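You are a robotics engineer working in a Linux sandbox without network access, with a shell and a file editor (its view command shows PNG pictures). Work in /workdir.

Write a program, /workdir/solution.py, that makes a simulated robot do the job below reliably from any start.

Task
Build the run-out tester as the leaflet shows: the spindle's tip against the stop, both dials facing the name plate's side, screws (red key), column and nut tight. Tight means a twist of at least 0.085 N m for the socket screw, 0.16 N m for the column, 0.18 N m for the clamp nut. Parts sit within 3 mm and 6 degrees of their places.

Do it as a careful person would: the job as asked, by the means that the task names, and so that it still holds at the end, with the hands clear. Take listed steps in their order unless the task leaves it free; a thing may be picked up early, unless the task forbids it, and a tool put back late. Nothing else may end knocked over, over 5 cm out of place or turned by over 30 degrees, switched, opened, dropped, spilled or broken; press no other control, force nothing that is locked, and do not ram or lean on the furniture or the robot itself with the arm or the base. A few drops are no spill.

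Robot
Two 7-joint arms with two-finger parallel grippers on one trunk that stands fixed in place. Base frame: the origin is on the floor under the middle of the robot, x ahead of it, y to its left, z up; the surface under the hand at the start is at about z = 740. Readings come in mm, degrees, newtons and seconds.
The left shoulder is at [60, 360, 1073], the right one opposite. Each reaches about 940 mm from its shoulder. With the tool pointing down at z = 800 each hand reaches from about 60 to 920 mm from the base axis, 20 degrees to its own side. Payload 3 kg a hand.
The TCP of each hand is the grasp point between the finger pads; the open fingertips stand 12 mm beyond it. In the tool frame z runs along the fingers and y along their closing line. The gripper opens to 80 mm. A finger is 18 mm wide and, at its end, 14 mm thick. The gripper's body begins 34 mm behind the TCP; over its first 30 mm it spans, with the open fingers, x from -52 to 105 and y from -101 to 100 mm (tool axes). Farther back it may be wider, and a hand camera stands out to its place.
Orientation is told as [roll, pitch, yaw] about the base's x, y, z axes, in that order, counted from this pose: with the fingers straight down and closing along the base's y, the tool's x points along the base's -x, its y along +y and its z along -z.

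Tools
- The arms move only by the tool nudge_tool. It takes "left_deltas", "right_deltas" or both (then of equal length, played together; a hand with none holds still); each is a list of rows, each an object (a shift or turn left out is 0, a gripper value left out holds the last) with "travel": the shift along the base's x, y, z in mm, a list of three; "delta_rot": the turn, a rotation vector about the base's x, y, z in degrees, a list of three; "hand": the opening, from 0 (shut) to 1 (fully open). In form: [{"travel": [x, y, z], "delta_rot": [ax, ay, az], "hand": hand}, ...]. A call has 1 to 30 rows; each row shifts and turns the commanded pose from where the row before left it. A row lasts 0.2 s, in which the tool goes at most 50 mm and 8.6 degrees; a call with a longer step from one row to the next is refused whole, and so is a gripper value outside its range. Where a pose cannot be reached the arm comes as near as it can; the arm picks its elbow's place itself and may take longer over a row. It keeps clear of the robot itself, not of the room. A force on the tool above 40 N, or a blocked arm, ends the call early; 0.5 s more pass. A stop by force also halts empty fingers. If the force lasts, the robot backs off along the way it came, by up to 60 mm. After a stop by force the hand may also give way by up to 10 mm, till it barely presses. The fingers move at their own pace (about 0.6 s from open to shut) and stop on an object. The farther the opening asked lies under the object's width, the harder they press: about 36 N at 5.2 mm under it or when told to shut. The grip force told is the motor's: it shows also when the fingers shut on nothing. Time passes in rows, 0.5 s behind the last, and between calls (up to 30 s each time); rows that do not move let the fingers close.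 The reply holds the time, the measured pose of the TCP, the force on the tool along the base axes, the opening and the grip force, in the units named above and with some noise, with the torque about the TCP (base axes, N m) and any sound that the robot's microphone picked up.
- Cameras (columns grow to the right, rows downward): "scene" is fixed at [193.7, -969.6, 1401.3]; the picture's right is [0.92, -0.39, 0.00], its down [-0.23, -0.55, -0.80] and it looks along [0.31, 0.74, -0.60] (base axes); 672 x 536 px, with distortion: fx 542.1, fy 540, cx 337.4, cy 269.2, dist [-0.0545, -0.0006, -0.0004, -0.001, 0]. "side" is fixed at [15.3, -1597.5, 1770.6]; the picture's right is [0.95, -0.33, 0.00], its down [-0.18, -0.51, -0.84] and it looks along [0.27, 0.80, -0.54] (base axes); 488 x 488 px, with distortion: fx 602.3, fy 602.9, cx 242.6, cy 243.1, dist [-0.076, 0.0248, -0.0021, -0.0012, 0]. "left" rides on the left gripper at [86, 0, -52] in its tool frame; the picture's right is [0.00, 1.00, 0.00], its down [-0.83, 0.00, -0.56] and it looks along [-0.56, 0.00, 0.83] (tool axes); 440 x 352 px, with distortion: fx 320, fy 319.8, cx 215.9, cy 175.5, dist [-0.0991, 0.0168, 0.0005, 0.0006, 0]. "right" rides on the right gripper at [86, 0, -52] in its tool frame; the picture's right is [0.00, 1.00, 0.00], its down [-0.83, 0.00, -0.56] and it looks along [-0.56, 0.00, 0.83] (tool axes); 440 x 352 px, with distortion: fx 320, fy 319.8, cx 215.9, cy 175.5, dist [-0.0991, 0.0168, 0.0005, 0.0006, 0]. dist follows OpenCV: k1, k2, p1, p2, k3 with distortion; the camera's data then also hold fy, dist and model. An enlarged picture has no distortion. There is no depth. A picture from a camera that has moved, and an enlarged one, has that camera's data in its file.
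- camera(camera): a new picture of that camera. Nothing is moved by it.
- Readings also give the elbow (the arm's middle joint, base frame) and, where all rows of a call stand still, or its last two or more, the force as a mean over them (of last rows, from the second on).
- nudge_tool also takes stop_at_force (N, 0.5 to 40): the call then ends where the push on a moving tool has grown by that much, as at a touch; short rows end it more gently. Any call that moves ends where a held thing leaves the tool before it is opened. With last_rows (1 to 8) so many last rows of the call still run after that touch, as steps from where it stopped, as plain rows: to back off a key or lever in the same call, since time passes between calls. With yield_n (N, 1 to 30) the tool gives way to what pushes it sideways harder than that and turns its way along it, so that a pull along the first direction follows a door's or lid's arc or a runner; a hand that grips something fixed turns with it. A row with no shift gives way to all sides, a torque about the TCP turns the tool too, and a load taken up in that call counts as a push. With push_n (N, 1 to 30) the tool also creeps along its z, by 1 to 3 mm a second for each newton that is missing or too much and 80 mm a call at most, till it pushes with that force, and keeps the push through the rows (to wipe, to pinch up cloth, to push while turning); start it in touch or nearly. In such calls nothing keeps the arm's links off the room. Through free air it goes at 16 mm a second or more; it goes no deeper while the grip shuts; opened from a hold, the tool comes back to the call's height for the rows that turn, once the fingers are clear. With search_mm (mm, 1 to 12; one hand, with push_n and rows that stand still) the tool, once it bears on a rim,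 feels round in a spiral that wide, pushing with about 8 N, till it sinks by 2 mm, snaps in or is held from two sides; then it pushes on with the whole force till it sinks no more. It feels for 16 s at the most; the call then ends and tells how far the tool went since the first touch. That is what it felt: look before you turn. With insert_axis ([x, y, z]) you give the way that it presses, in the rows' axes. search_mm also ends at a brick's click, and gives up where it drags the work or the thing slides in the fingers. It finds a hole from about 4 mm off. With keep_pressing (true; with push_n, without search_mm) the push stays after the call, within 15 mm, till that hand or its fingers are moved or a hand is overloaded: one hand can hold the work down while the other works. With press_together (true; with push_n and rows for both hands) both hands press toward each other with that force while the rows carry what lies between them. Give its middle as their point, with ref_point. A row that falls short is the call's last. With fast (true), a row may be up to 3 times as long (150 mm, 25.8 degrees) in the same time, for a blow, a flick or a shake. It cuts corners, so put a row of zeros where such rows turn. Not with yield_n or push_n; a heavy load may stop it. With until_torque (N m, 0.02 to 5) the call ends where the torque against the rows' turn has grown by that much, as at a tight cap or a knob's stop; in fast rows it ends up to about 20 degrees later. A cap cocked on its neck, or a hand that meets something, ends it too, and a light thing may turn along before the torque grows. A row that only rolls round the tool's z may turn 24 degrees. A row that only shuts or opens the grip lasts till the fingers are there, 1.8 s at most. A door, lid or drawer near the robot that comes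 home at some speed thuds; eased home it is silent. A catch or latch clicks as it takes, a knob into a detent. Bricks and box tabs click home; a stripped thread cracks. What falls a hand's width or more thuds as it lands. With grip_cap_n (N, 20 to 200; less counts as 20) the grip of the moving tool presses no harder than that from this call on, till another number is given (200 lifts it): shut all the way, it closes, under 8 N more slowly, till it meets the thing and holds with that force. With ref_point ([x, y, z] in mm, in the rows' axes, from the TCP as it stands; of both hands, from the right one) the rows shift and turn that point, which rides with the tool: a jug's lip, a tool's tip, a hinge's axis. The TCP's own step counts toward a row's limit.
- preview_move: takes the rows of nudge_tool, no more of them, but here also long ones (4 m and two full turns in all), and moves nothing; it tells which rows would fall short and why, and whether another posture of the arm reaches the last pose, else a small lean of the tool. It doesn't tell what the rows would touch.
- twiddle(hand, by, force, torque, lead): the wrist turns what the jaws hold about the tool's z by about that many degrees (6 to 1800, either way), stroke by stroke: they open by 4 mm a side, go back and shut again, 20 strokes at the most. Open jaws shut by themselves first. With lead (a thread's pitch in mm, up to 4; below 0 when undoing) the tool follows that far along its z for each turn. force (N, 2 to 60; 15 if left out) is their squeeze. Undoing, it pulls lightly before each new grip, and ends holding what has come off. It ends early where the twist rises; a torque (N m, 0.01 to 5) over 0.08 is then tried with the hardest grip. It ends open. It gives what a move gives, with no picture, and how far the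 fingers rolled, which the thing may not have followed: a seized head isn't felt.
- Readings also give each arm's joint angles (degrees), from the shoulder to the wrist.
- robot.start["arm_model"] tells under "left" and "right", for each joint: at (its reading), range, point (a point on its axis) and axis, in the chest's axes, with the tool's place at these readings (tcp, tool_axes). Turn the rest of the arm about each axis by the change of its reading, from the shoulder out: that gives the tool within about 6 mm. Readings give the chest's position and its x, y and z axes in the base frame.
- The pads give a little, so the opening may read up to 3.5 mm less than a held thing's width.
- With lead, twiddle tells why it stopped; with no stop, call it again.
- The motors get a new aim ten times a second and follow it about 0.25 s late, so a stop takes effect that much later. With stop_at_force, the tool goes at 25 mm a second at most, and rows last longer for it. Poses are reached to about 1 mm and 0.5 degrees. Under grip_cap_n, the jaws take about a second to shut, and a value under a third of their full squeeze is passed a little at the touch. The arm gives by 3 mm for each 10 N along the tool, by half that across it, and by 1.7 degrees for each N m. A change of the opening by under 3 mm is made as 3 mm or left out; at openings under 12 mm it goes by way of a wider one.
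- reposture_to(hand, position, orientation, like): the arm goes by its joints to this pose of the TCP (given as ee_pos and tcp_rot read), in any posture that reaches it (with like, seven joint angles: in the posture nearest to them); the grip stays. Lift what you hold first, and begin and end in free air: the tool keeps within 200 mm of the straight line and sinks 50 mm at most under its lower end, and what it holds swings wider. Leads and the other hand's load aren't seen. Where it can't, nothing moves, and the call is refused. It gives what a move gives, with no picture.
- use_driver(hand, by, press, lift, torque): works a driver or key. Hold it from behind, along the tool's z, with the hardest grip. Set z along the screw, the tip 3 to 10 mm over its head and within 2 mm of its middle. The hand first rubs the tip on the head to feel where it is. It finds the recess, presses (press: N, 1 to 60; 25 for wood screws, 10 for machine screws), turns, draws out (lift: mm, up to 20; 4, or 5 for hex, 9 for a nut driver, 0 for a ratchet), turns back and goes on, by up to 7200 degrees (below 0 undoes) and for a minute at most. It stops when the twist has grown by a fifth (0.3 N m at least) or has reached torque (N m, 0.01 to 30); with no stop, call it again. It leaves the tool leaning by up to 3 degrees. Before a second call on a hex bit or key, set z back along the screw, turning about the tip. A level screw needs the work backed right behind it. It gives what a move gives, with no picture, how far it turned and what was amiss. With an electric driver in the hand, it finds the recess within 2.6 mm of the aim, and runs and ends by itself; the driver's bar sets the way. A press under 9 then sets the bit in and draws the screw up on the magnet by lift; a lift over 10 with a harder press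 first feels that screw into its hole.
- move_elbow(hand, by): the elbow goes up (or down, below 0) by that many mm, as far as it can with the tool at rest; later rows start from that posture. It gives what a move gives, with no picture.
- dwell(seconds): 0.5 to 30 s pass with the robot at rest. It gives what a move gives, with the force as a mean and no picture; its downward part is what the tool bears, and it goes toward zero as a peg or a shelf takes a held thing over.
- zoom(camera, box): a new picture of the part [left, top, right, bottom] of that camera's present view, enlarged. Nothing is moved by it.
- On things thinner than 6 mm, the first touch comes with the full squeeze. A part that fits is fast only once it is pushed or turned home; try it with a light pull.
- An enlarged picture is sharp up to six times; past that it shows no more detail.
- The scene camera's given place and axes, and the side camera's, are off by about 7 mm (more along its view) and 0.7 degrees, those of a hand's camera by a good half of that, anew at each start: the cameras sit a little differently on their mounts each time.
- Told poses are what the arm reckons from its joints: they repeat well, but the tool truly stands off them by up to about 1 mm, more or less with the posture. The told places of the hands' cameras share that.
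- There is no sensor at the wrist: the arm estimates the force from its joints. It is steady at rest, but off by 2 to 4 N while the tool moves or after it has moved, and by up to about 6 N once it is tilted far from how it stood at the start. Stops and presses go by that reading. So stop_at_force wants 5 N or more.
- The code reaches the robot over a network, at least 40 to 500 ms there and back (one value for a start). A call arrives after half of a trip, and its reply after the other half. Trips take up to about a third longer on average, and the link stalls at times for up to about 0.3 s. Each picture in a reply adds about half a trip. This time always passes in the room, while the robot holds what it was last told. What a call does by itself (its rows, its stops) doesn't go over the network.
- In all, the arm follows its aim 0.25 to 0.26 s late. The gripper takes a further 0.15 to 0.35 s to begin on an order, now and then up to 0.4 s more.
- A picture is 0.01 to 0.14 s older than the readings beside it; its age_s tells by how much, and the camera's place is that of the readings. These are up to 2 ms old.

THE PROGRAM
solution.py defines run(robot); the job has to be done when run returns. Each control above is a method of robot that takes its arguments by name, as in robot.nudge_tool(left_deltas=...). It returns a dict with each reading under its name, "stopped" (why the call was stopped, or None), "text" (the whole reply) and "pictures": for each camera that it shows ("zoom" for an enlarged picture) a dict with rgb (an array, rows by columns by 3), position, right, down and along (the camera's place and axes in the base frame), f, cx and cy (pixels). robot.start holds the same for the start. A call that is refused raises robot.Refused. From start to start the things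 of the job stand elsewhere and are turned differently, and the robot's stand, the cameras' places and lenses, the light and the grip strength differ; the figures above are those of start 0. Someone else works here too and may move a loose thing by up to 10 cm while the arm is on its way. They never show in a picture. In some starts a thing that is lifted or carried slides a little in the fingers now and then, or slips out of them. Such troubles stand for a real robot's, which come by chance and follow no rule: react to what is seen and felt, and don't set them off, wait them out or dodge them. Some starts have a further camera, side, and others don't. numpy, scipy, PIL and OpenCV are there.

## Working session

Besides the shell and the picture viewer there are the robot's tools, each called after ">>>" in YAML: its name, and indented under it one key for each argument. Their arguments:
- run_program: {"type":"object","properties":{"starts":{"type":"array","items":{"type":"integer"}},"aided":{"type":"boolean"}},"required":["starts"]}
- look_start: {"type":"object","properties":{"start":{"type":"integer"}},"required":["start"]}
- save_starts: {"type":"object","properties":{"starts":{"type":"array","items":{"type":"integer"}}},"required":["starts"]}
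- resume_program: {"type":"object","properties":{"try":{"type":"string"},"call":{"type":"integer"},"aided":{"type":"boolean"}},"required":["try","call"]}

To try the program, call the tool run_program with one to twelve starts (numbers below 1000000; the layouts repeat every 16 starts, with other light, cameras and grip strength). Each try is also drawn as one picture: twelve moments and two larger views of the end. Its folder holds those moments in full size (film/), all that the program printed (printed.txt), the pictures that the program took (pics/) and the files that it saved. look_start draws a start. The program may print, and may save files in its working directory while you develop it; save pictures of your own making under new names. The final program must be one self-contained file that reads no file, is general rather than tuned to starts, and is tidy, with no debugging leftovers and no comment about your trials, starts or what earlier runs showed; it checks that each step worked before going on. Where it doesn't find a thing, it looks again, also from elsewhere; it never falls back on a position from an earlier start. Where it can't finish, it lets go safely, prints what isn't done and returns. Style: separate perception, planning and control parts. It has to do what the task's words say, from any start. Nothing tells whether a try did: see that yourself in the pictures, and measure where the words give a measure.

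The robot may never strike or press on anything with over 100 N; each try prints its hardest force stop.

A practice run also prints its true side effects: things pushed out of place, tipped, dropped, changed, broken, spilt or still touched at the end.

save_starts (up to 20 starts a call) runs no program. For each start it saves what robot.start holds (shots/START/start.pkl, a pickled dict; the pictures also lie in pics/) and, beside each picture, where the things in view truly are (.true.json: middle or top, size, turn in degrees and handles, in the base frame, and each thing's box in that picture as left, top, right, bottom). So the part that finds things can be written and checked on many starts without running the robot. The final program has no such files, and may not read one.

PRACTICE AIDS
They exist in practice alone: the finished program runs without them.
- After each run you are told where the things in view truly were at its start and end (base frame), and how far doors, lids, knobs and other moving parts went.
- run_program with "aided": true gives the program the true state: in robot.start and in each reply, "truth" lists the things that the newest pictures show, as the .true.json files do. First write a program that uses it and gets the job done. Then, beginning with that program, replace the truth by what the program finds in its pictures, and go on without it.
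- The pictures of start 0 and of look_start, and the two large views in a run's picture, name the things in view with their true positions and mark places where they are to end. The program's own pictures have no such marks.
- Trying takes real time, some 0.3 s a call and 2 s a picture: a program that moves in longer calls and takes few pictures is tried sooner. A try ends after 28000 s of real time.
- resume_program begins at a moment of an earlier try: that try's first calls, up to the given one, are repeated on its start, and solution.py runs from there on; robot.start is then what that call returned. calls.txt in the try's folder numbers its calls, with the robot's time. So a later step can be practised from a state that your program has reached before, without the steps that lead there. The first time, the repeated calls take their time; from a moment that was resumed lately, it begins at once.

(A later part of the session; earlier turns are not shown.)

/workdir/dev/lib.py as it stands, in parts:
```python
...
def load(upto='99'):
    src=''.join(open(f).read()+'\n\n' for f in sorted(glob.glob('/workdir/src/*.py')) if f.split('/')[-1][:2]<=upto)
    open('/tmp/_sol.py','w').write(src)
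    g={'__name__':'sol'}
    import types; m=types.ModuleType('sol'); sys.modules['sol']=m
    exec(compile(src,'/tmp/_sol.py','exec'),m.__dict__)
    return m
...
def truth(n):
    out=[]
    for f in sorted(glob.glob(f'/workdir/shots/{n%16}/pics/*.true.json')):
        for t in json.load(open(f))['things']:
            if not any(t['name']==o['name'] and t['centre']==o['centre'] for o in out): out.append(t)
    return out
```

```bash
cd /workdir && cat src/40_search.py src/30_view.py
```

```text
# ======================================================================================
# Perception: the search for things whose place is not known
# ======================================================================================

FOUND = 0.3     # the least rating at which a thing counts as seen


def some(items, most):
    """At most so many of the items, evenly picked."""
    return items[np.linspace(0, len(items) - 1, min(len(items), most)).astype(int)]


def directions(count):
    """Unit vectors spread evenly over the sphere."""
    k = np.arange(count) + 0.5
    z = 1 - 2 * k / count
    return np.column_stack([np.sqrt(1 - z * z) * np.cos(2.39996 * k), np.sqrt(1 - z * z) * np.sin(2.39996 * k), z])


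def cell_size(kind):
    return 1.0 if kind.shape.radius < 13 else 1.5 if kind.shape.radius < 35 else 2.0


@lru_cache(maxsize=None)
def usual_looks(kind):
    """The mean length of the edges, and the mean area, that a thing shows."""
    looks = [Looks(kind, kind.shape.centre + 330 * eye, 1.5 * cell_size(kind)) for eye in directions(20)]
    return np.mean([(look.length, look.area) for look in looks], axis=0)


class Looks:
    """How a shape looks from one eye, as points: edges, coloured spots, and a halo of other colours.

    A pattern's score is weights @ values + bias: the more it shows of what is there, the higher."""

    def __init__(self, kind, eye, cell, ceiling=np.inf):
        shape = kind.shape
        edges, tangents = shape.outline(eye)
        flat = (edges - shape.centre) @ frame(eye - shape.centre, X)[:, :2]
        apart = np.sort(np.unique(np.floor(flat / cell), axis=0, return_index=True)[1])
        edges, tangents = edges[apart], tangents[apart]
        spots, normals, colours, areas = shape.face(eye)
        halo = shape.halo(eye, edges, tangents, cell)
        e, s, h = (some(np.flatnonzero(np.abs(points[:, 2]) < ceiling), most) for points, most in
                   ((edges, 110 if shape.radius > 100 else 70), (spots, 36), (halo, 24)))
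        self.points = np.vstack([edges[e], spots[s], halo[h]])
        self.tangents, self.normals = tangents[e], normals[s]
        self.colours = DIRECTIONS + np.concatenate([colours[s], np.full(len(h), kind.colour)])
        self.length, self.area = len(edges) * cell, areas.sum()
        self.weights = np.concatenate([np.full(len(e), 1 / max(len(e), 1)), areas[s] / areas[s].sum(),
                                       np.full(len(h), -1 / max(len(h), 1))]).astype(np.float32)
        self.parts = np.repeat([0, 1, 2], [len(e), len(s), len(h)])

    def scaled(self, kind, power=0.8):
        """The weights and the bias of the score."""
        length, area = (np.array([self.length, self.area]) / usual_looks(kind)) ** power
        return (self.weights * np.array([length, area, 0.4], np.float32)[self.parts]), -0.3 * length - 0.45 * area

    def cells(self, project):
        """The layer and the place of each point, for a projection onto a patch."""
        at = project(self.points)
        along = project(self.points[:len(self.tangents)] + 0.1 * self.tangents) - at[..., :len(self.tangents), :]
        colours = np.broadcast_to(self.colours, (*at.shape[:-2], len(self.colours)))
        return np.concatenate([direction_layer(along), colours], axis=-1), at


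def sliding(layers, reach, stride=1):
    """A function that scores a pattern at the shifts within reach (cells) of the layers' middle."""
    reach = np.broadcast_to(reach, 2)
    windows = np.lib.stride_tricks.sliding_window_view(layers, tuple(2 * reach[::-1] + 1), axis=(1, 2))
    room = np.array(windows.shape[2:0:-1]) - 1
    windows = windows[..., ::stride, ::stride]

    def scores(numbers, cells, weights):
        u, v = np.clip(np.rint(cells).astype(int) + room // 2, 0, room).T
        return (weights @ windows[numbers, v, u].reshape(len(u), -1)).reshape(windows.shape[3:])

    return scores


def distinct(candidates, kind, most, distance, angle):
    """The best of (score, pose) pairs, without those that are much like a better one."""
    kept = []
    for score, T in sorted(candidates, key=lambda c: -c[0]):
        if len(kept) < most and all(d > distance or a > angle for d, a in (unlike(kind, T, K) for _, K in kept)):
            kept.append((score, T))
    return kept


def unlike(kind, A, B):
    """How far apart two poses of a thing are in mm and degrees, as far as it shows."""
    distance = float(np.linalg.norm(apply(A, kind.shape.centre) - apply(B, kind.shape.centre)))
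    return distance, min(angle_between(A[:3, 2], C[:3, 2]) if kind.round else gap(A, C)[1] for C in kind.likenesses(B))


def ground_layers(views, z, res):
    """The views redrawn on a level over the whole bench and blended, with the pose of the middle cell."""
    T = pose((600, 0, z))
    patches = [Patch(view, view.colours(), view.silhouette(view.hands, 14), T, res, (int(750 / res), int(1000 / res)))
               for view in views]
    weights = [patch.valid * np.float32(view.scale(T[:3, 3]) ** 2) for patch, view in zip(patches, views)]
    return (sum(p.layers * w for p, w in zip(patches, weights)) + 0.25e-6) / (sum(weights) + 1e-6), T


def find_fixture(kind, views, z, yaws, taken=()):
    """A large thing that stands flat at height z, away from those taken; or None."""
    res, reach = 4.0, np.array([110, 170])
    layers, middle = ground_layers(views, z, res)
    looks = Looks(kind, 2000 * Z, 12.0, ceiling=50 if kind is LEAFLET else 15)
    x, y = np.meshgrid(*(middle[i, 3] + res * np.arange(-n, n + 1) for i, n in enumerate(reach)))
    free = np.all([np.hypot(x - other.T[0, 3], y - other.T[1, 3]) > 150 for other in taken], axis=0)
    slide, rough = sliding(layers, reach), []
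    for yaw in yaws:
        R = turn(Z, yaw)
        scores = free * slide(*looks.cells(lambda p: (p @ R.T)[:, :2] / res), looks.weights)
        k = np.unravel_index(scores.argmax(), scores.shape)
        rough.append((scores[k], pose((x[k], y[k], z), R)))
    things = [Thing(kind, T, score) for score, T in distinct(rough, kind, 3, 25, 20) if score > 0.5]
    for thing in things:
        fit([thing], views, (14, 9, 6), taken, [lying_flat(thing.T)], stride=2)
        thing.score += np.mean([m.residuals(thing.T)[1].mean() for m in (Matches(view, thing, 5, taken) for view in views)
                                if m.count >= 20] or [0])
    return max(things, key=lambda thing: thing.score, default=None)


def find_cloth(views, beyond):
    """The blue rag that may lie on the bench beyond some x, as a low heap; or None."""
    res = 6.0
    layers, middle = ground_layers(views, TABLE_Z + 35, res)
    blue = cv2.morphologyEx((layers[DIRECTIONS + BLUE] > 0.5).astype(np.uint8), cv2.MORPH_OPEN, np.ones((7, 7), np.uint8))
    labels = cv2.connectedComponents(blue)[1]
    for label in 1 + np.argsort(-np.bincount(labels.ravel())[1:]):
        spread = res * (np.argwhere(labels == label)[:, ::-1] - np.array(blue.shape[::-1]) // 2) + middle[:2, 3]
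        centre = spread.mean(0)
        if centre[0] > beyond and len(spread) * res ** 2 > 8000:
            heap = [np.column_stack([share * (spread - centre), np.full(len(spread), z)]) for share, z in ((1, 0), (0.6, 85))]
            return Thing(Kind("rag", Shape(8, SOFT).solid(np.vstack(heap)), SOFT), pose((*centre, TABLE_Z)))
    return None


def identify(things, kinds, views):
    """Settles which of some oblong things is of which kind, and which way round each lies."""
    def best_way(thing, kind):
        ways = [Thing(kind, thing.T @ spin(Z, yaw)) for yaw in (0, 180)]
        return max(((edge_score(way, views)[0], way) for way in ways), key=lambda rated: rated[0])

    options = [[best_way(thing, kind) for thing, kind in zip(order, kinds)] for order in itertools.permutations(things)]
    return [way for _, way in max(options, key=lambda option: sum(score for score, _ in option))]


@lru_cache(maxsize=None)
def patterns(kind):
    """The kind's patterns in a patch from all sides: (rotation in the patch's axes, bias, layers, cells, weights)."""
    res, radius = cell_size(kind), kind.shape.radius
    if kind.round:
        tilts = np.radians(np.arange(0, 181, 10))
        eyes = np.column_stack([np.sin(tilts), 0 * tilts, np.cos(tilts)])
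    else:
        eyes = directions(170)
    rolls = np.array([turn(Z, a) for a in np.linspace(0, 360, int(np.clip(2.2 * radius / res, 24, 60)), endpoint=False)])
    found = []
    for eye in eyes:
        looks = Looks(kind, kind.shape.centre + 330 * eye, 1.5 * res)
        weights, bias = looks.scaled(kind)
        rotations = rolls @ frame(eye, Z).T

        def project(points):
            q = (points - kind.shape.centre) @ rotations.transpose(0, 2, 1)
            return q[..., :2] * 330 / (330 - q[..., 2:]) / res

        found += [(R, bias, numbers, cells, weights) for R, numbers, cells in zip(rotations, *looks.cells(project))]
    return found


class Evidence:
    """Some views, and what in them is not explained by the things that are already known."""

    def __init__(self, views, fixtures, known):
        self.views, self.things = views, list(fixtures)
        boards = [thing for thing in fixtures if thing.kind.colour == WOOD]
        self.colours = [view.colours(boards) for view in views]
        self.covered = [view.silhouette(view.hands, 3) for view in views]
        for view, colours in zip(views, self.colours):
            self.discount(view, colours, fixtures)
        for thing in known:
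            self.explain(thing)

    @staticmethod
    def discount(view, colours, fixtures):
        """Takes out what only looks like a part: the grey fixtures, the base's dark sides, and holes."""
        colours[view.silhouette([thing for thing in fixtures if thing.kind.colour == GREY], 1), LIGHT] = 0.3
        dark = view.silhouette([thing for thing in fixtures if thing.kind.colour == GREY], 2).astype(np.uint8)
        for thing in fixtures:
            pixels = lambda points: np.rint(view.project(apply(thing.T, points))).astype(np.int32)
            if thing.kind is BASE:
                cv2.fillConvexPoly(dark, pixels(rectangle((-97, 97), (-72, 72), 0)), 0)
            for centre, radius in thing.shape.holes:
                cv2.circle(dark, pixels(centre).tolist(), int(min(radius * view.scale(apply(thing.T, centre)) + 2, 99)), 1, -1)
        colours[dark > 0, DARK] *= 0.3

    def explain(self, thing):
        self.things.append(thing)
        for view, colours in zip(self.views, self.colours):
            colours[view.silhouette([thing], 1), :WOOD] *= 0.2

    def places(self, kind, allowed, most):
        """Where blobs of the kind's colour and size lie, the plainest first."""
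        size = np.sqrt(usual_looks(kind)[1])
        found = []
        for view, colours, covered in zip(self.views, self.colours, self.covered):
            sigma = float(np.clip(0.3 * size * view.scale(view.on_level([view.c], BOARD_Z)[0]), 1.5, 40))
            image = colours[..., kind.colour] * ~covered
            blobs = cv2.GaussianBlur(image, (0, 0), sigma) - cv2.GaussianBlur(image, (0, 0), 3 * sigma)
            v, u = np.nonzero((blobs == cv2.dilate(blobs, np.ones((int(2 * sigma) | 1,) * 2, np.uint8))) & (blobs > 0.05))
            if len(u):
                points = view.on_level(np.column_stack([u, v]), BOARD_Z + (100 if kind is KEY else 8))
                keep = allowed(points)
                found += zip(blobs[v, u][keep], points[keep])
        merged = []
        for strength, point in sorted(found, key=lambda f: -f[0]):
            near = [m for m in merged if np.linalg.norm(m[1] / m[0] - point) < 0.45 * kind.shape.radius + 6]
            if near:
                near[0][:] = near[0][0] + strength, near[0][1] + strength * point
            else:
                merged.append([strength, strength * point])
        return [total / strength for strength, total in sorted(merged, key=lambda m: -m[0])[:most]]

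    def patch(self, number, point, res, half):
        """A view's patch that faces its camera; what stands in front of the point's level is blanked out."""
        view = self.views[number]
        patch = Patch(view, self.colours[number], self.covered[number], pose(point, frame(view.eye - point, X)), res, half)
        sight = patch.points.reshape(-1, 3) - view.eye
        level = view.eye + sight * ((point[2] + 4 - view.eye[2]) / np.minimum(sight[:, 2:], -1e-3))
        patch.blank(~view.sees(level, self.things).reshape(patch.valid.shape))
        return patch

    def guesses(self, kind, point):
        """Rough rated poses of a thing near a point: its patterns are slid over each view, and the views vote."""
        res, shape = cell_size(kind), kind.shape
        reach = 2 * int((0.5 * shape.radius + 14) / res / 2)
        patches = [self.patch(i, point, res, int(shape.radius / res) + reach + 4)
                   for i, view in enumerate(self.views) if view.inside(view.project(point), 3)]
        patches = sorted(patches, key=lambda patch: -patch.valid.mean())[:3]
        if not patches:
            return []
        rotations = np.array([R for R, *_ in patterns(kind)])
        tried = patches[0].T[:3, :3] @ rotations
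        signature = lambda R: R[:, :, 2] if kind.round else R.reshape(-1, 9)
        steps = np.arange(-reach, reach + 1, 1.5) * res
        centres = point + np.array(list(itertools.product(steps, steps, steps[::2] * 1.3)))
        centres = centres[(centres[:, 2] > TABLE_Z) & (np.linalg.norm(centres - point, axis=1) < 1.1 * reach * res)]
        votes = []
        for patch in patches:
            slide = sliding(patch.layers, reach, 2)
            scores = np.array([slide(*pattern).ravel() + np.float32(bias) for _, bias, *pattern in patterns(kind)])
            nearest = cKDTree(signature(patch.T[:3, :3] @ rotations)).query(signature(tried))[1]
            u, v = np.clip(np.rint((patch.cells(centres) + reach) / 2).astype(int), 0, reach).T
            votes.append((scores[nearest], v * (reach + 1) + u))
        hopeful = np.argsort(-sum(scores.max(axis=1) for scores, _ in votes))[:1200]
        lowest = ((shape.corners - shape.centre) @ tried[hopeful, 2].T).min(axis=0)[:, None] + centres[:, 2]
        total = sum(scores[hopeful][:, cell] for scores, cell in votes) / len(votes)
        total -= 0.02 * np.maximum(TABLE_Z - 2 - lowest, 0) + 0.004 * np.maximum(lowest - BOARD_Z - 2, 0)
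        best = total.argmax(axis=1)
        rated = [(total[k, best[k]], pose(centres[best[k]], tried[hopeful[k]]) @ pose(-shape.centre))
                 for k in np.argsort(-total.max(axis=1))[:60]]
        return distinct(rated, kind, 7, 4, 17)

    def rate(self, thing, expected=False):
        """How well a thing at its pose explains the views (1 is very well); and how many views' worth show it.

        A pose that shows more of the thing rates higher, unless the thing is expected to be just there."""
        total = shares = 0.0
        for view, colours in zip(self.views, self.colours):
            matches = Matches(view, thing, 1.0, self.things)
< truncated lines 275-291 >
...erlap(thing, other) for other in self.things if other.kind.shape.radius > 100 and not stowed(thing, other)])
        afloat = 0 if expected else min([apply(thing.T, thing.shape.corners)[:, 2].min() - TABLE_Z] +
                                        [-overlap(thing, other) for other in self.things])
        return total / (shares + 1e-9) - 0.08 * max(sunk - 2, 0) - 0.04 * np.clip(afloat - 5, 0, 15), shares

    def settle(self, kind, T, expected=False):
        """The rating and the pose of a thing that is fitted from T on."""
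        thing = Thing(kind, T)
        fit([thing], self.views, (4, 3, 2, 1.2), self.things, [Prior(T, (5, 5, 5), (15, 15, 15))], stride=2)
        score, share = self.rate(thing, expected)
        return score * min(1.0, share / 0.8), thing.T

    def polish(self, kind, score, T):
        """Tries turned copies of a fitted pose, for as long as one of them fits better."""
        middle = pose(kind.shape.centre)
        turns = [spin(axis, a) for axis in ((X, Y) if kind.round else (X, Y, Z)) for a in (-25, 25, 180)]
        turns += [spin(Z, a) for a in (-55, 55, -90, 90, -130, 130) if kind is DIAL]
        while True:
            best = max((self.settle(kind, T @ middle @ S @ inverse(middle)) for S in turns), key=lambda rated: rated[0])
            if best[0] < score + 0.02:
                return score, kind.likenesses(T)[0]
            score, T = best

    def search(self, kind, allowed, hints=(), most=4):
        """Rated poses of things of a kind, the best first. Hints are poses that are likely."""
        rated = [(score + 0.7, T) for score, T in (self.settle(kind, T, True) for T in hints) if score > FOUND]
        if len(rated) < kind.count:
            rough = [guess for point in self.places(kind, allowed, most) for guess in self.guesses(kind, point)]
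            fitted = [self.settle(kind, T) for _, T in distinct(rough, kind, 3 * most + 2, 3, 12)]
            apart = distinct(fitted, kind, kind.count + 1, 0.5 * kind.shape.radius, 180)
            rated += [self.polish(kind, *entry) for entry in apart if entry[0] > FOUND - 0.15]
        return rated

    def find(self, things, allowed, hints=lambda kind: (), most=3):
        """Gives poses to as many of the things as it can, to the surest first."""
        for colour in dict.fromkeys(thing.kind.colour for thing in things):
            for attempt in range(2):
                missing = [thing for thing in things if thing.kind.colour == colour and thing.T is None]
                pool = [(score, kind, T) for kind in dict.fromkeys(thing.kind for thing in missing)
                        for score, T in self.search(kind, allowed, hints(kind), most + kind.count) if score > FOUND]
                if not self.accept(missing, pool):
                    break

    def accept(self, missing, pool):
        """Hands out rated poses, which must not run into each other; tells whether any was taken."""
        taken = False
        while pool:
            score, kind, T = max(pool, key=lambda entry: entry[0] + 0.2 * np.log(entry[1].shape.radius))
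            thing = next(thing for thing in missing if thing.kind is kind and thing.T is None)
            thing.T, thing.score, taken = T, score, True
            self.explain(thing)
            wanted = {thing.kind for thing in missing if thing.T is None}
            pool = [(self.rate(Thing(k, P))[0] if overlap(Thing(k, P), thing) > -10 else s, k, P) for s, k, P in pool
                    if k in wanted and overlap(Thing(k, P), thing) < 3]
            pool = [entry for entry in pool if entry[0] > FOUND]
        return taken


def overlap(thing, other):
    """How deep a thing lies in another."""
    if np.linalg.norm(thing.centre - other.centre) > thing.shape.radius + other.shape.radius:
        return -np.inf
    return -thing.distance_to(other)


def stowed(thing, fixture):
    """Whether a thing stands upright over a fixture, so that it may be in a hole or on a peg."""
    return thing.T[2, 2] > 0.98 and thing.kind not in (VEE, ARM, SPINDLE) and thing.centre[2] > fixture.T[2, 3] + 3
# ======================================================================================
# Perception: pictures
# ======================================================================================

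PIXEL_ORIGIN = 0.5
EDGE_CONTRAST = 5.0
DIRECTIONS = 8


@dataclass(eq=False)
class Thing:
    """Something in the room. T is its pose, or None while its place is not known."""
    kind: Kind
    T: np.ndarray = None
    score: float = 0.0

    @property
    def shape(self):
        return self.kind.shape

    @property
    def centre(self):
        return apply(self.T, self.shape.centre)

    def distance_to(self, other):
        points = np.vstack([self.shape.skin[::3], self.shape.cores])
        return float(other.shape.distance(apply(inverse(other.T) @ self.T, points)).min())


def ramp(x, low, high):
    return np.clip((x - low) / (high - low), 0, 1)


def colour_norm(d):
    """The size of a colour difference, with hue counting more than brightness."""
    grey = d.mean(axis=-1)
    return np.sqrt(grey ** 2 + 1.5 * ((d - grey[..., None]) ** 2).sum(axis=-1))


def edge_quality(along, across):
    """From 0 to 1: how surely a change of colour along a normal is an edge with that normal."""
    clean = np.maximum(along - 0.7 * across - 1.0, 0)
    return clean ** 2 / (clean ** 2 + EDGE_CONTRAST ** 2) * (0.7 + 0.3 * clean / (clean + 25))


def tints(rgb, blur):
    """Redness, greenness and brightness on a log scale; shade changes only the last."""
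    r, g, b = np.moveaxis(np.log(cv2.GaussianBlur(rgb.astype(np.float32), (0, 0), blur) + 4), -1, 0)
    return np.stack([r - b, g - (r + b) / 2, (r + g + b) / 3], axis=-1)


class Camera:
    """A hand's camera: its told place in the tool's frame, its offset from that, and the bench's tint in it."""

    def __init__(self, place):
        self.place, self.mount = place, np.eye(4)
        self.bench = np.zeros(3, np.float32)

    def balance(self, rgb):
        """Finds the bench's tint in a wide picture: it is common there, and so is the boards' redder one."""
        t = tints(rgb, 1.5).reshape(-1, 3)
        counts, reds, greens = np.histogram2d(t[:, 0], t[:, 1], (80, 60), ((-0.4, 1.2), (-0.25, 0.35)))
        counts = cv2.GaussianBlur(counts, (0, 0), 1.5)
        both = counts[:-18] * np.sqrt(counts[18:])
        i, j = np.unravel_index(both.argmax(), both.shape)
        near = (np.abs(t[:, 0] - reds[i]) < 0.07) & (np.abs(t[:, 1] - greens[j]) < 0.035)
        self.bench = np.median(t[near], axis=0)


class View:
    """One picture with its camera. hands are the robot's hands as things, the camera's own first."""

    def __init__(self, picture, camera, hands):
        self.rgb, self.camera, self.hands = np.asarray(picture["rgb"]), camera, hands
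        u, _, vt = np.linalg.svd(np.column_stack([picture["right"], picture["down"], picture["along"]]))
        self.told = pose(apply(hands[0].T, camera.place), u @ vt)
        self.f = np.array([picture["f"], picture.get("fy", picture["f"])], float)
        self.c = np.array([picture["cx"], picture["cy"]], float)
        self.dist = np.asarray(picture.get("dist", np.zeros(5)), float)
        self.size = np.array(self.rgb.shape[1::-1])
        self.tones = np.sqrt(cv2.GaussianBlur(self.rgb.astype(np.float32), (0, 0), 0.7) + 6) * 16
        self.place()

    def place(self, correction=np.eye(4)):
        self.T = correction @ self.told @ self.camera.mount
        self.eye = self.T[:3, 3]

    def project(self, points):
        """Pixel positions of base-frame points; points behind the camera land far outside."""
        q = (points - self.eye) @ self.T[:3, :3]
        z = np.maximum(q[..., 2], 1e-3)
        x, y = q[..., 0] / z, q[..., 1] / z
        if self.dist.any():
            k1, k2, p1, p2, _ = self.dist
            r2 = np.minimum(x * x + y * y, 1.5)
            g = 1 + r2 * (k1 + r2 * k2)
            x, y = x * g + 2 * p1 * x * y + p2 * (r2 + 2 * x * x), y * g + p1 * (r2 + 2 * y * y) + 2 * p2 * x * y
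        return np.clip(np.stack([x, y], axis=-1) * self.f + self.c - PIXEL_ORIGIN, -9999, 9999)

    def rays(self, pixels):
        K = np.array([[self.f[0], 0, self.c[0]], [0, self.f[1], self.c[1]], [0, 0, 1]])
        pixels = np.asarray(pixels, float).reshape(-1, 1, 2) + PIXEL_ORIGIN
        xy = cv2.undistortPoints(pixels, K, self.dist)[:, 0]
        return unit(np.column_stack([xy, np.ones(len(xy))]) @ self.T[:3, :3].T)

    def on_level(self, pixels, z):
        """Where the sight lines of pixels meet a level plane."""
        rays = self.rays(pixels)
        return self.eye + rays * ((z - self.eye[2]) / np.minimum(rays[:, 2], -1e-3))[:, None]

    def inside(self, pixels, margin=0):
        return ((pixels >= margin) & (pixels <= self.size - 1 - margin)).all(axis=-1)

    def scale(self, point):
        """Pixels per millimetre at a point."""
        return self.f[0] / max((point - self.eye) @ self.T[:3, 2], 1.0)

    def sees(self, points, others=(), but=None):
        """Which points are in the picture and not behind the hands or other things, but one."""
        seen = self.inside(self.project(points), 3)
        if seen.any():
            middle = points.mean(0)
            spread = np.linalg.norm(points - middle, axis=1).max()
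            sight = unit(self.eye - middle)
            for thing, shrink in [(t, -1.0) for t in self.hands] + [(t, 0.7) for t in others]:
                off = thing.centre - middle
                if seen.any() and thing is not but and np.linalg.norm(off - sight * max(off @ sight, 0)) < spread + thing.shape.radius:
                    back = inverse(thing.T)
                    seen[seen] = ~thing.shape.hides(apply(back, points[seen]), apply(back, self.eye), shrink)
        return seen

    def silhouette(self, things, grow=0):
        """A mask of the pixels that things cover, grown or shrunk by some pixels."""
        mask = np.zeros(self.size[::-1], np.uint8)
        for thing in things:
            for hull, _ in thing.shape.solids:
                corners = apply(thing.T, hull.points[hull.vertices])
                corners = corners[(corners - self.eye) @ self.T[:3, 2] > 25]
                if len(corners) > 2:
                    cv2.fillConvexPoly(mask, cv2.convexHull(np.rint(self.project(corners)).astype(np.int32)), 1)
        kernel = np.ones((2 * abs(int(grow)) + 1,) * 2, np.uint8)
        return (cv2.dilate if grow > 0 else cv2.erode)(mask, kernel).astype(bool)

    def colours(self, boards=()):
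        """For each pixel and each colour, from 0 to 1: how much the pixel is of that colour."""
        red, green, bright = np.moveaxis(tints(self.rgb, 0.9 if self.dist.any() else 1.4) - self.camera.bench, -1, 0)
        wooden = self.silhouette(boards, -2)
        maps = np.zeros((*red.shape, len(COLOURS)), np.float32)
        maps[..., GREEN] = ramp(green - 0.15 * red, 0.12, 0.32) * ramp(-red, -0.4, -0.1)
        maps[..., GOLD] = ramp(green, 0.04, 0.14) * ramp(red, 0.35, 0.7)
        maps[..., BLUE] = ramp(-red, 0.45, 0.75) * (1 - maps[..., GREEN])
        maps[..., RED] = ramp(-green, 0.2, 0.4) * ramp(red, 0.3, 0.6)
        plain = np.clip(1 - maps.sum(axis=-1), 0, 1)
        neutral = plain * np.where(wooden, ramp(-red, -0.38, -0.15), ramp(-red - green, 0.04, 0.15))
        maps[..., WOOD] = plain * ramp(red, 0.2, 0.38)
        maps[..., BENCH] = np.clip(plain - neutral - maps[..., WOOD], 0, 1) * ramp(bright, -1.2, -0.8)
        maps[..., GREY] = neutral
        maps[..., LIGHT] = np.maximum(neutral * ramp(bright, -1.0, -0.5), plain * ramp(bright, 0.5, 0.7))
        maps[..., DARK] = plain * ramp(-bright, 0.3, 0.7) * np.maximum(neutral, 0.6 * ramp(-bright, 1.2, 1.9))
        return maps

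    def contrast(self, pixels, normals, reach, step):
        """Edge strength along the normals, from -reach to reach steps, and across them."""
        offsets = np.arange(-reach - 1, reach + 2) * step
        across = normals[:, ::-1] * (1, -1)
        image = self.tones if step <= 1 else cv2.GaussianBlur(self.tones, (0, 0), 0.5 * step)
        lanes = [sample(image, (pixels + across * side * step)[:, None] + offsets[None, :, None] * normals[:, None])
                 for side in (-1, 0, 1)]
        mean = sum(lanes) / 3
        return colour_norm(mean[:, 2:] - mean[:, :-2]), colour_norm(lanes[2] - lanes[0])[:, 1:-1]


def sample(image, pixels):
    """An image's values at a grid of pixel positions."""
    u, v = pixels[..., 0].astype(np.float32), pixels[..., 1].astype(np.float32)
    planes = [image[..., i:i + 4] for i in range(0, image.shape[2], 4)] if image.ndim == 3 else [image]
    return np.dstack([cv2.remap(np.ascontiguousarray(plane), u, v, cv2.INTER_LINEAR, borderMode=cv2.BORDER_REPLICATE)
                      for plane in planes])


class Patch:
    """A view redrawn on a plane through the pose T, with res mm to a cell.

    layers holds, for each edge direction and then for each colour, how well each cell shows it."""

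    def __init__(self, view, colours, covered, T, res, half):
        self.view, self.T, self.res, self.half = view, T, res, np.broadcast_to(half, 2)
        u, v = np.meshgrid(*(np.arange(-n, n + 1) * res for n in self.half))
        self.points = apply(T, np.dstack([u, v, 0 * u]))
        pixels = view.project(self.points)
        blur = 0.4 * res * view.scale(T[:3, 3])
        soften = lambda image: cv2.GaussianBlur(image, (0, 0), blur) if blur > 0.7 else image
        self.valid = view.inside(pixels, 1) & (sample(covered.astype(np.float32), pixels)[..., 0] < 0.5)
        tones = sample(soften(view.tones), pixels)
        gain = 0.25 * max(1.0, 0.4 / blur) ** 0.7
        du, dv = (gain * cv2.Sobel(tones, cv2.CV_32F, *order) for order in ((1, 0), (0, 1)))
        angles = np.pi * np.arange(DIRECTIONS) / DIRECTIONS
        along = np.stack([colour_norm(du * np.float32(np.cos(a)) + dv * np.float32(np.sin(a))) for a in angles])
        strongest = along.max(axis=0)
        ridge = ramp(strongest / (cv2.blur(strongest, (5, 5)) + 1), 0.8, 1.3)
        edges = ridge * edge_quality(0.7 * along, np.roll(along, DIRECTIONS // 2, axis=0))
        edges = [0.3 * e + 0.7 * cv2.dilate(e, np.ones((3, 3), np.uint8)) for e in edges]
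        self.layers = np.concatenate([edges, np.moveaxis(sample(soften(colours), pixels), -1, 0)])
        self.blank(~self.valid)

    def blank(self, cells):
        self.valid &= ~cells
        self.layers[:, cells] = 0.25

    def cells(self, points):
        """Where the sight lines of points cross the patch, in cells from its middle."""
        back = inverse(self.T)
        eye, points = apply(back, self.view.eye), apply(back, points)
        return (eye[:2] + (points[..., :2] - eye[:2]) * eye[2] / (eye[2] - points[..., 2:])) / self.res


def direction_layer(along):
    """The layer that shows edges which run along these 2D vectors."""
    return np.rint(np.arctan2(along[..., 0], -along[..., 1]) * DIRECTIONS / np.pi).astype(int) % DIRECTIONS
```

View /workdir/start0/pics/000_scene.png

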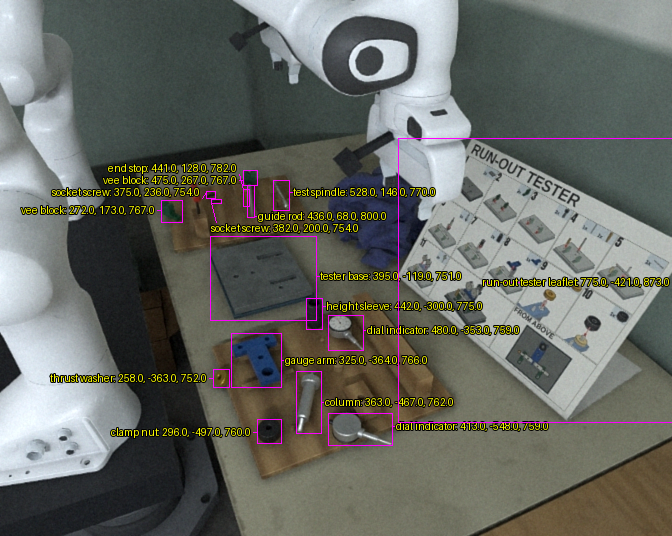

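```bash
cd /workdir && ls runs | tail -30; cat shots/0/pics/*scene*.true.json | python -c "
import json,sys
d=json.load(sys.stdin)
print([k for k in d])
for t in d['things']: print({k:v for k,v in t.items() if k!='box'})
for k in d:
    if k!='things': print(k,d[k])
"
```

```text
008_start26
008_start27
008_start28
008_start29
008_start30
008_start31
009_start32
009_start34
009_start38
009_start39
010_start32
010_start34
010_start39
010_start45
011_start39
012_start7
013_start7
014_start7
015_start7
016_start0
017_start0
018_start6
019_start12
019_start6
020_start12
021_start12
022_start12
023_start12
024_start12
025_start6
['time_s', 'things']
{'name': 'tester base', 'centre': [395.0, -119.0, 751.0], 'size': [208.0, 158.0, 22.0], 'yaw': 90.0, 'tilt': 0, 'foot_top_z': [740.0, 762.0]}
{'name': 'vee block', 'centre': [475.0, 267.0, 767.0], 'size': [14.0, 53.0, 34.0], 'yaw': -101.0, 'tilt': 0, 'foot_top_z': [750.0, 784.0]}
{'name': 'vee block', 'centre': [272.0, 173.0, 767.0], 'size': [14.0, 53.0, 34.0], 'yaw': 28.0, 'tilt': 0, 'foot_top_z': [750.0, 784.0]}
{'name': 'end stop', 'centre': [441.0, 128.0, 782.0], 'size': [12.0, 12.0, 52.0], 'yaw': -95.0, 'tilt': 0, 'foot_top_z': [756.0, 808.0]}
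{'name': 'guide rod', 'centre': [436.0, 68.0, 800.0], 'size': [8.0, 8.0, 100.0], 'yaw': -95.0, 'tilt': 0, 'foot_top_z': [750.0, 850.0]}
{'name': 'test spindle', 'centre': [528.0, 146.0, 770.0], 'size': [12.0, 12.0, 140.0], 'yaw': 172.0, 'tilt': 90, 'foot_top_z': [764.0, 776.0]}
{'name': 'height sleeve', 'centre': [442.0, -300.0, 775.0], 'size': [28.0, 28.0, 50.0], 'yaw': 127.0, 'tilt': 0, 'foot_top_z': [750.0, 800.0]}
{'name': 'gauge arm', 'centre': [325.0, -364.0, 766.0], 'size': [72.0, 96.0, 12.0], 'yaw': -179.0, 'tilt': 0, 'foot_top_z': [760.0, 772.0]}
{'name': 'thrust washer', 'centre': [258.0, -363.0, 752.0], 'size': [28.0, 28.0, 8.0], 'yaw': 160.0, 'tilt': 42, 'foot_top_z': [738.0, 767.0]}
{'name': 'dial indicator', 'centre': [480.0, -353.0, 759.0], 'size': [42.0, 18.0, 96.0], 'yaw': 11.0, 'tilt': 90, 'foot_top_z': [750.0, 768.0]}
{'name': 'dial indicator', 'centre': [413.0, -548.0, 759.0], 'size': [42.0, 18.0, 96.0], 'yaw': -137.0, 'tilt': 90, 'foot_top_z': [750.0, 768.0]}
{'name': 'socket screw', 'centre': [375.0, 236.0, 754.0], 'size': [10.0, 10.0, 22.0], 'yaw': 131.0, 'tilt': 81, 'foot_top_z': [746.0, 762.0]}
{'name': 'socket screw', 'centre': [382.0, 200.0, 754.0], 'size': [10.0, 10.0, 22.0], 'yaw': 50.0, 'tilt': 81, 'foot_top_z': [746.0, 762.0]}
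{'name': 'column', 'centre': [363.0, -467.0, 762.0], 'size': [28.0, 28.0, 106.0], 'yaw': 143.0, 'tilt': 95, 'foot_top_z': [737.0, 786.0]}
{'name': 'clamp nut', 'centre': [296.0, -497.0, 760.0], 'size': [32.0, 32.0, 20.0], 'yaw': 92.0, 'tilt': 0, 'foot_top_z': [750.0, 770.0]}
{'name': 'run-out tester leaflet', 'centre': [775.0, -421.0, 873.0], 'size': [420.0, 193.0, 265.0], 'yaw': -81.0, 'tilt': 0, 'foot_top_z': [740.0, 1005.0]}
time_s 0.0
```

```bash
cd /workdir && cat dev/edit.py; python - <<'E'
import sys; sys.path.insert(0,'dev')
from lib import *
for n in range(16):
    t=truth(n); k=[x for x in t if x['name'].startswith('red')]
    th,mo=pickle.load(open(f'/workdir/data/fix{n}.pkl','rb'))
    b=th[1][1]; 
    print(n,[(x['centre'],x['yaw'],x['tilt']) for x in k],round(np.degrees(np.arctan2(b[1,0],b[0,0]))), k and (np.linalg.inv(b)@[*k[0]['centre'],1]).round(1))
E
grep -h "finger_force" -r runs/0[12]*/calls.txt | head -3; ls runs/025_start6; tail -5 runs/025_start6/calls.txt
```

```text
def sub(p,*pairs):
    s=open(p).read()
    for a,b in pairs:
        assert s.count(a)==1,(p,s.count(a),a)
        s=s.replace(a,b)
    open(p,'w').write(s)
0 [] -95 []
1 [([336.0, 278.0, 806.0], -83.0, 0)] -83 [ 84.9 -97.7  56.3   1. ]
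2 [([314.0, 232.0, 806.0], -91.0, 0)] -91 [ 85.2 -89.8  56.1   1. ]
3 [] -93 []
4 [([394.0, 270.0, 806.0], -87.0, 0)] -87 [ 84.3 -90.6  56.    1. ]
5 [([353.0, 292.0, 806.0], -93.0, 0)] -93 [ 85.  -89.9  56.2   1. ]
6 [([435.0, 225.0, 806.0], -83.0, 0)] -83 [ 85.7 -91.2  55.8   1. ]
7 [([521.0, 279.0, 806.0], -93.0, 0)] -93 [ 84.5 -91.   56.2   1. ]
8 [([420.0, 238.0, 806.0], -97.0, 0)] -97 [ 84.6 -90.4  56.3   1. ]
9 [([452.0, 280.0, 806.0], -89.0, 0)] -89 [ 85.6 -91.3  56.3   1. ]
10 [([320.0, 182.0, 806.0], -87.0, 0)] -87 [ 86.4 -90.1  56.    1. ]
11 [([320.0, 271.0, 806.0], -89.0, 0)] -89 [ 84.8 -90.5  56.4   1. ]
12 [([366.0, 211.0, 806.0], -87.0, 0)] -87 [ 84.6 -90.4  56.    1. ]
13 [([315.0, 249.0, 806.0], -95.0, 0)] -96 [ 84.5 -90.4  56.2   1. ]
14 [([436.0, 230.0, 806.0], -88.0, 0)] -88 [ 84.2 -90.   56.4   1. ]
15 [] -88 []
calls.txt
film
film.png
log.txt
pics
printed.txt
solution.py
views.pkl
218 583.7 s nudge_tool
219 584.7 s nudge_tool
220 585.5 s nudge_tool
221 599.1 s use_driver
222 599.2 s camera
```

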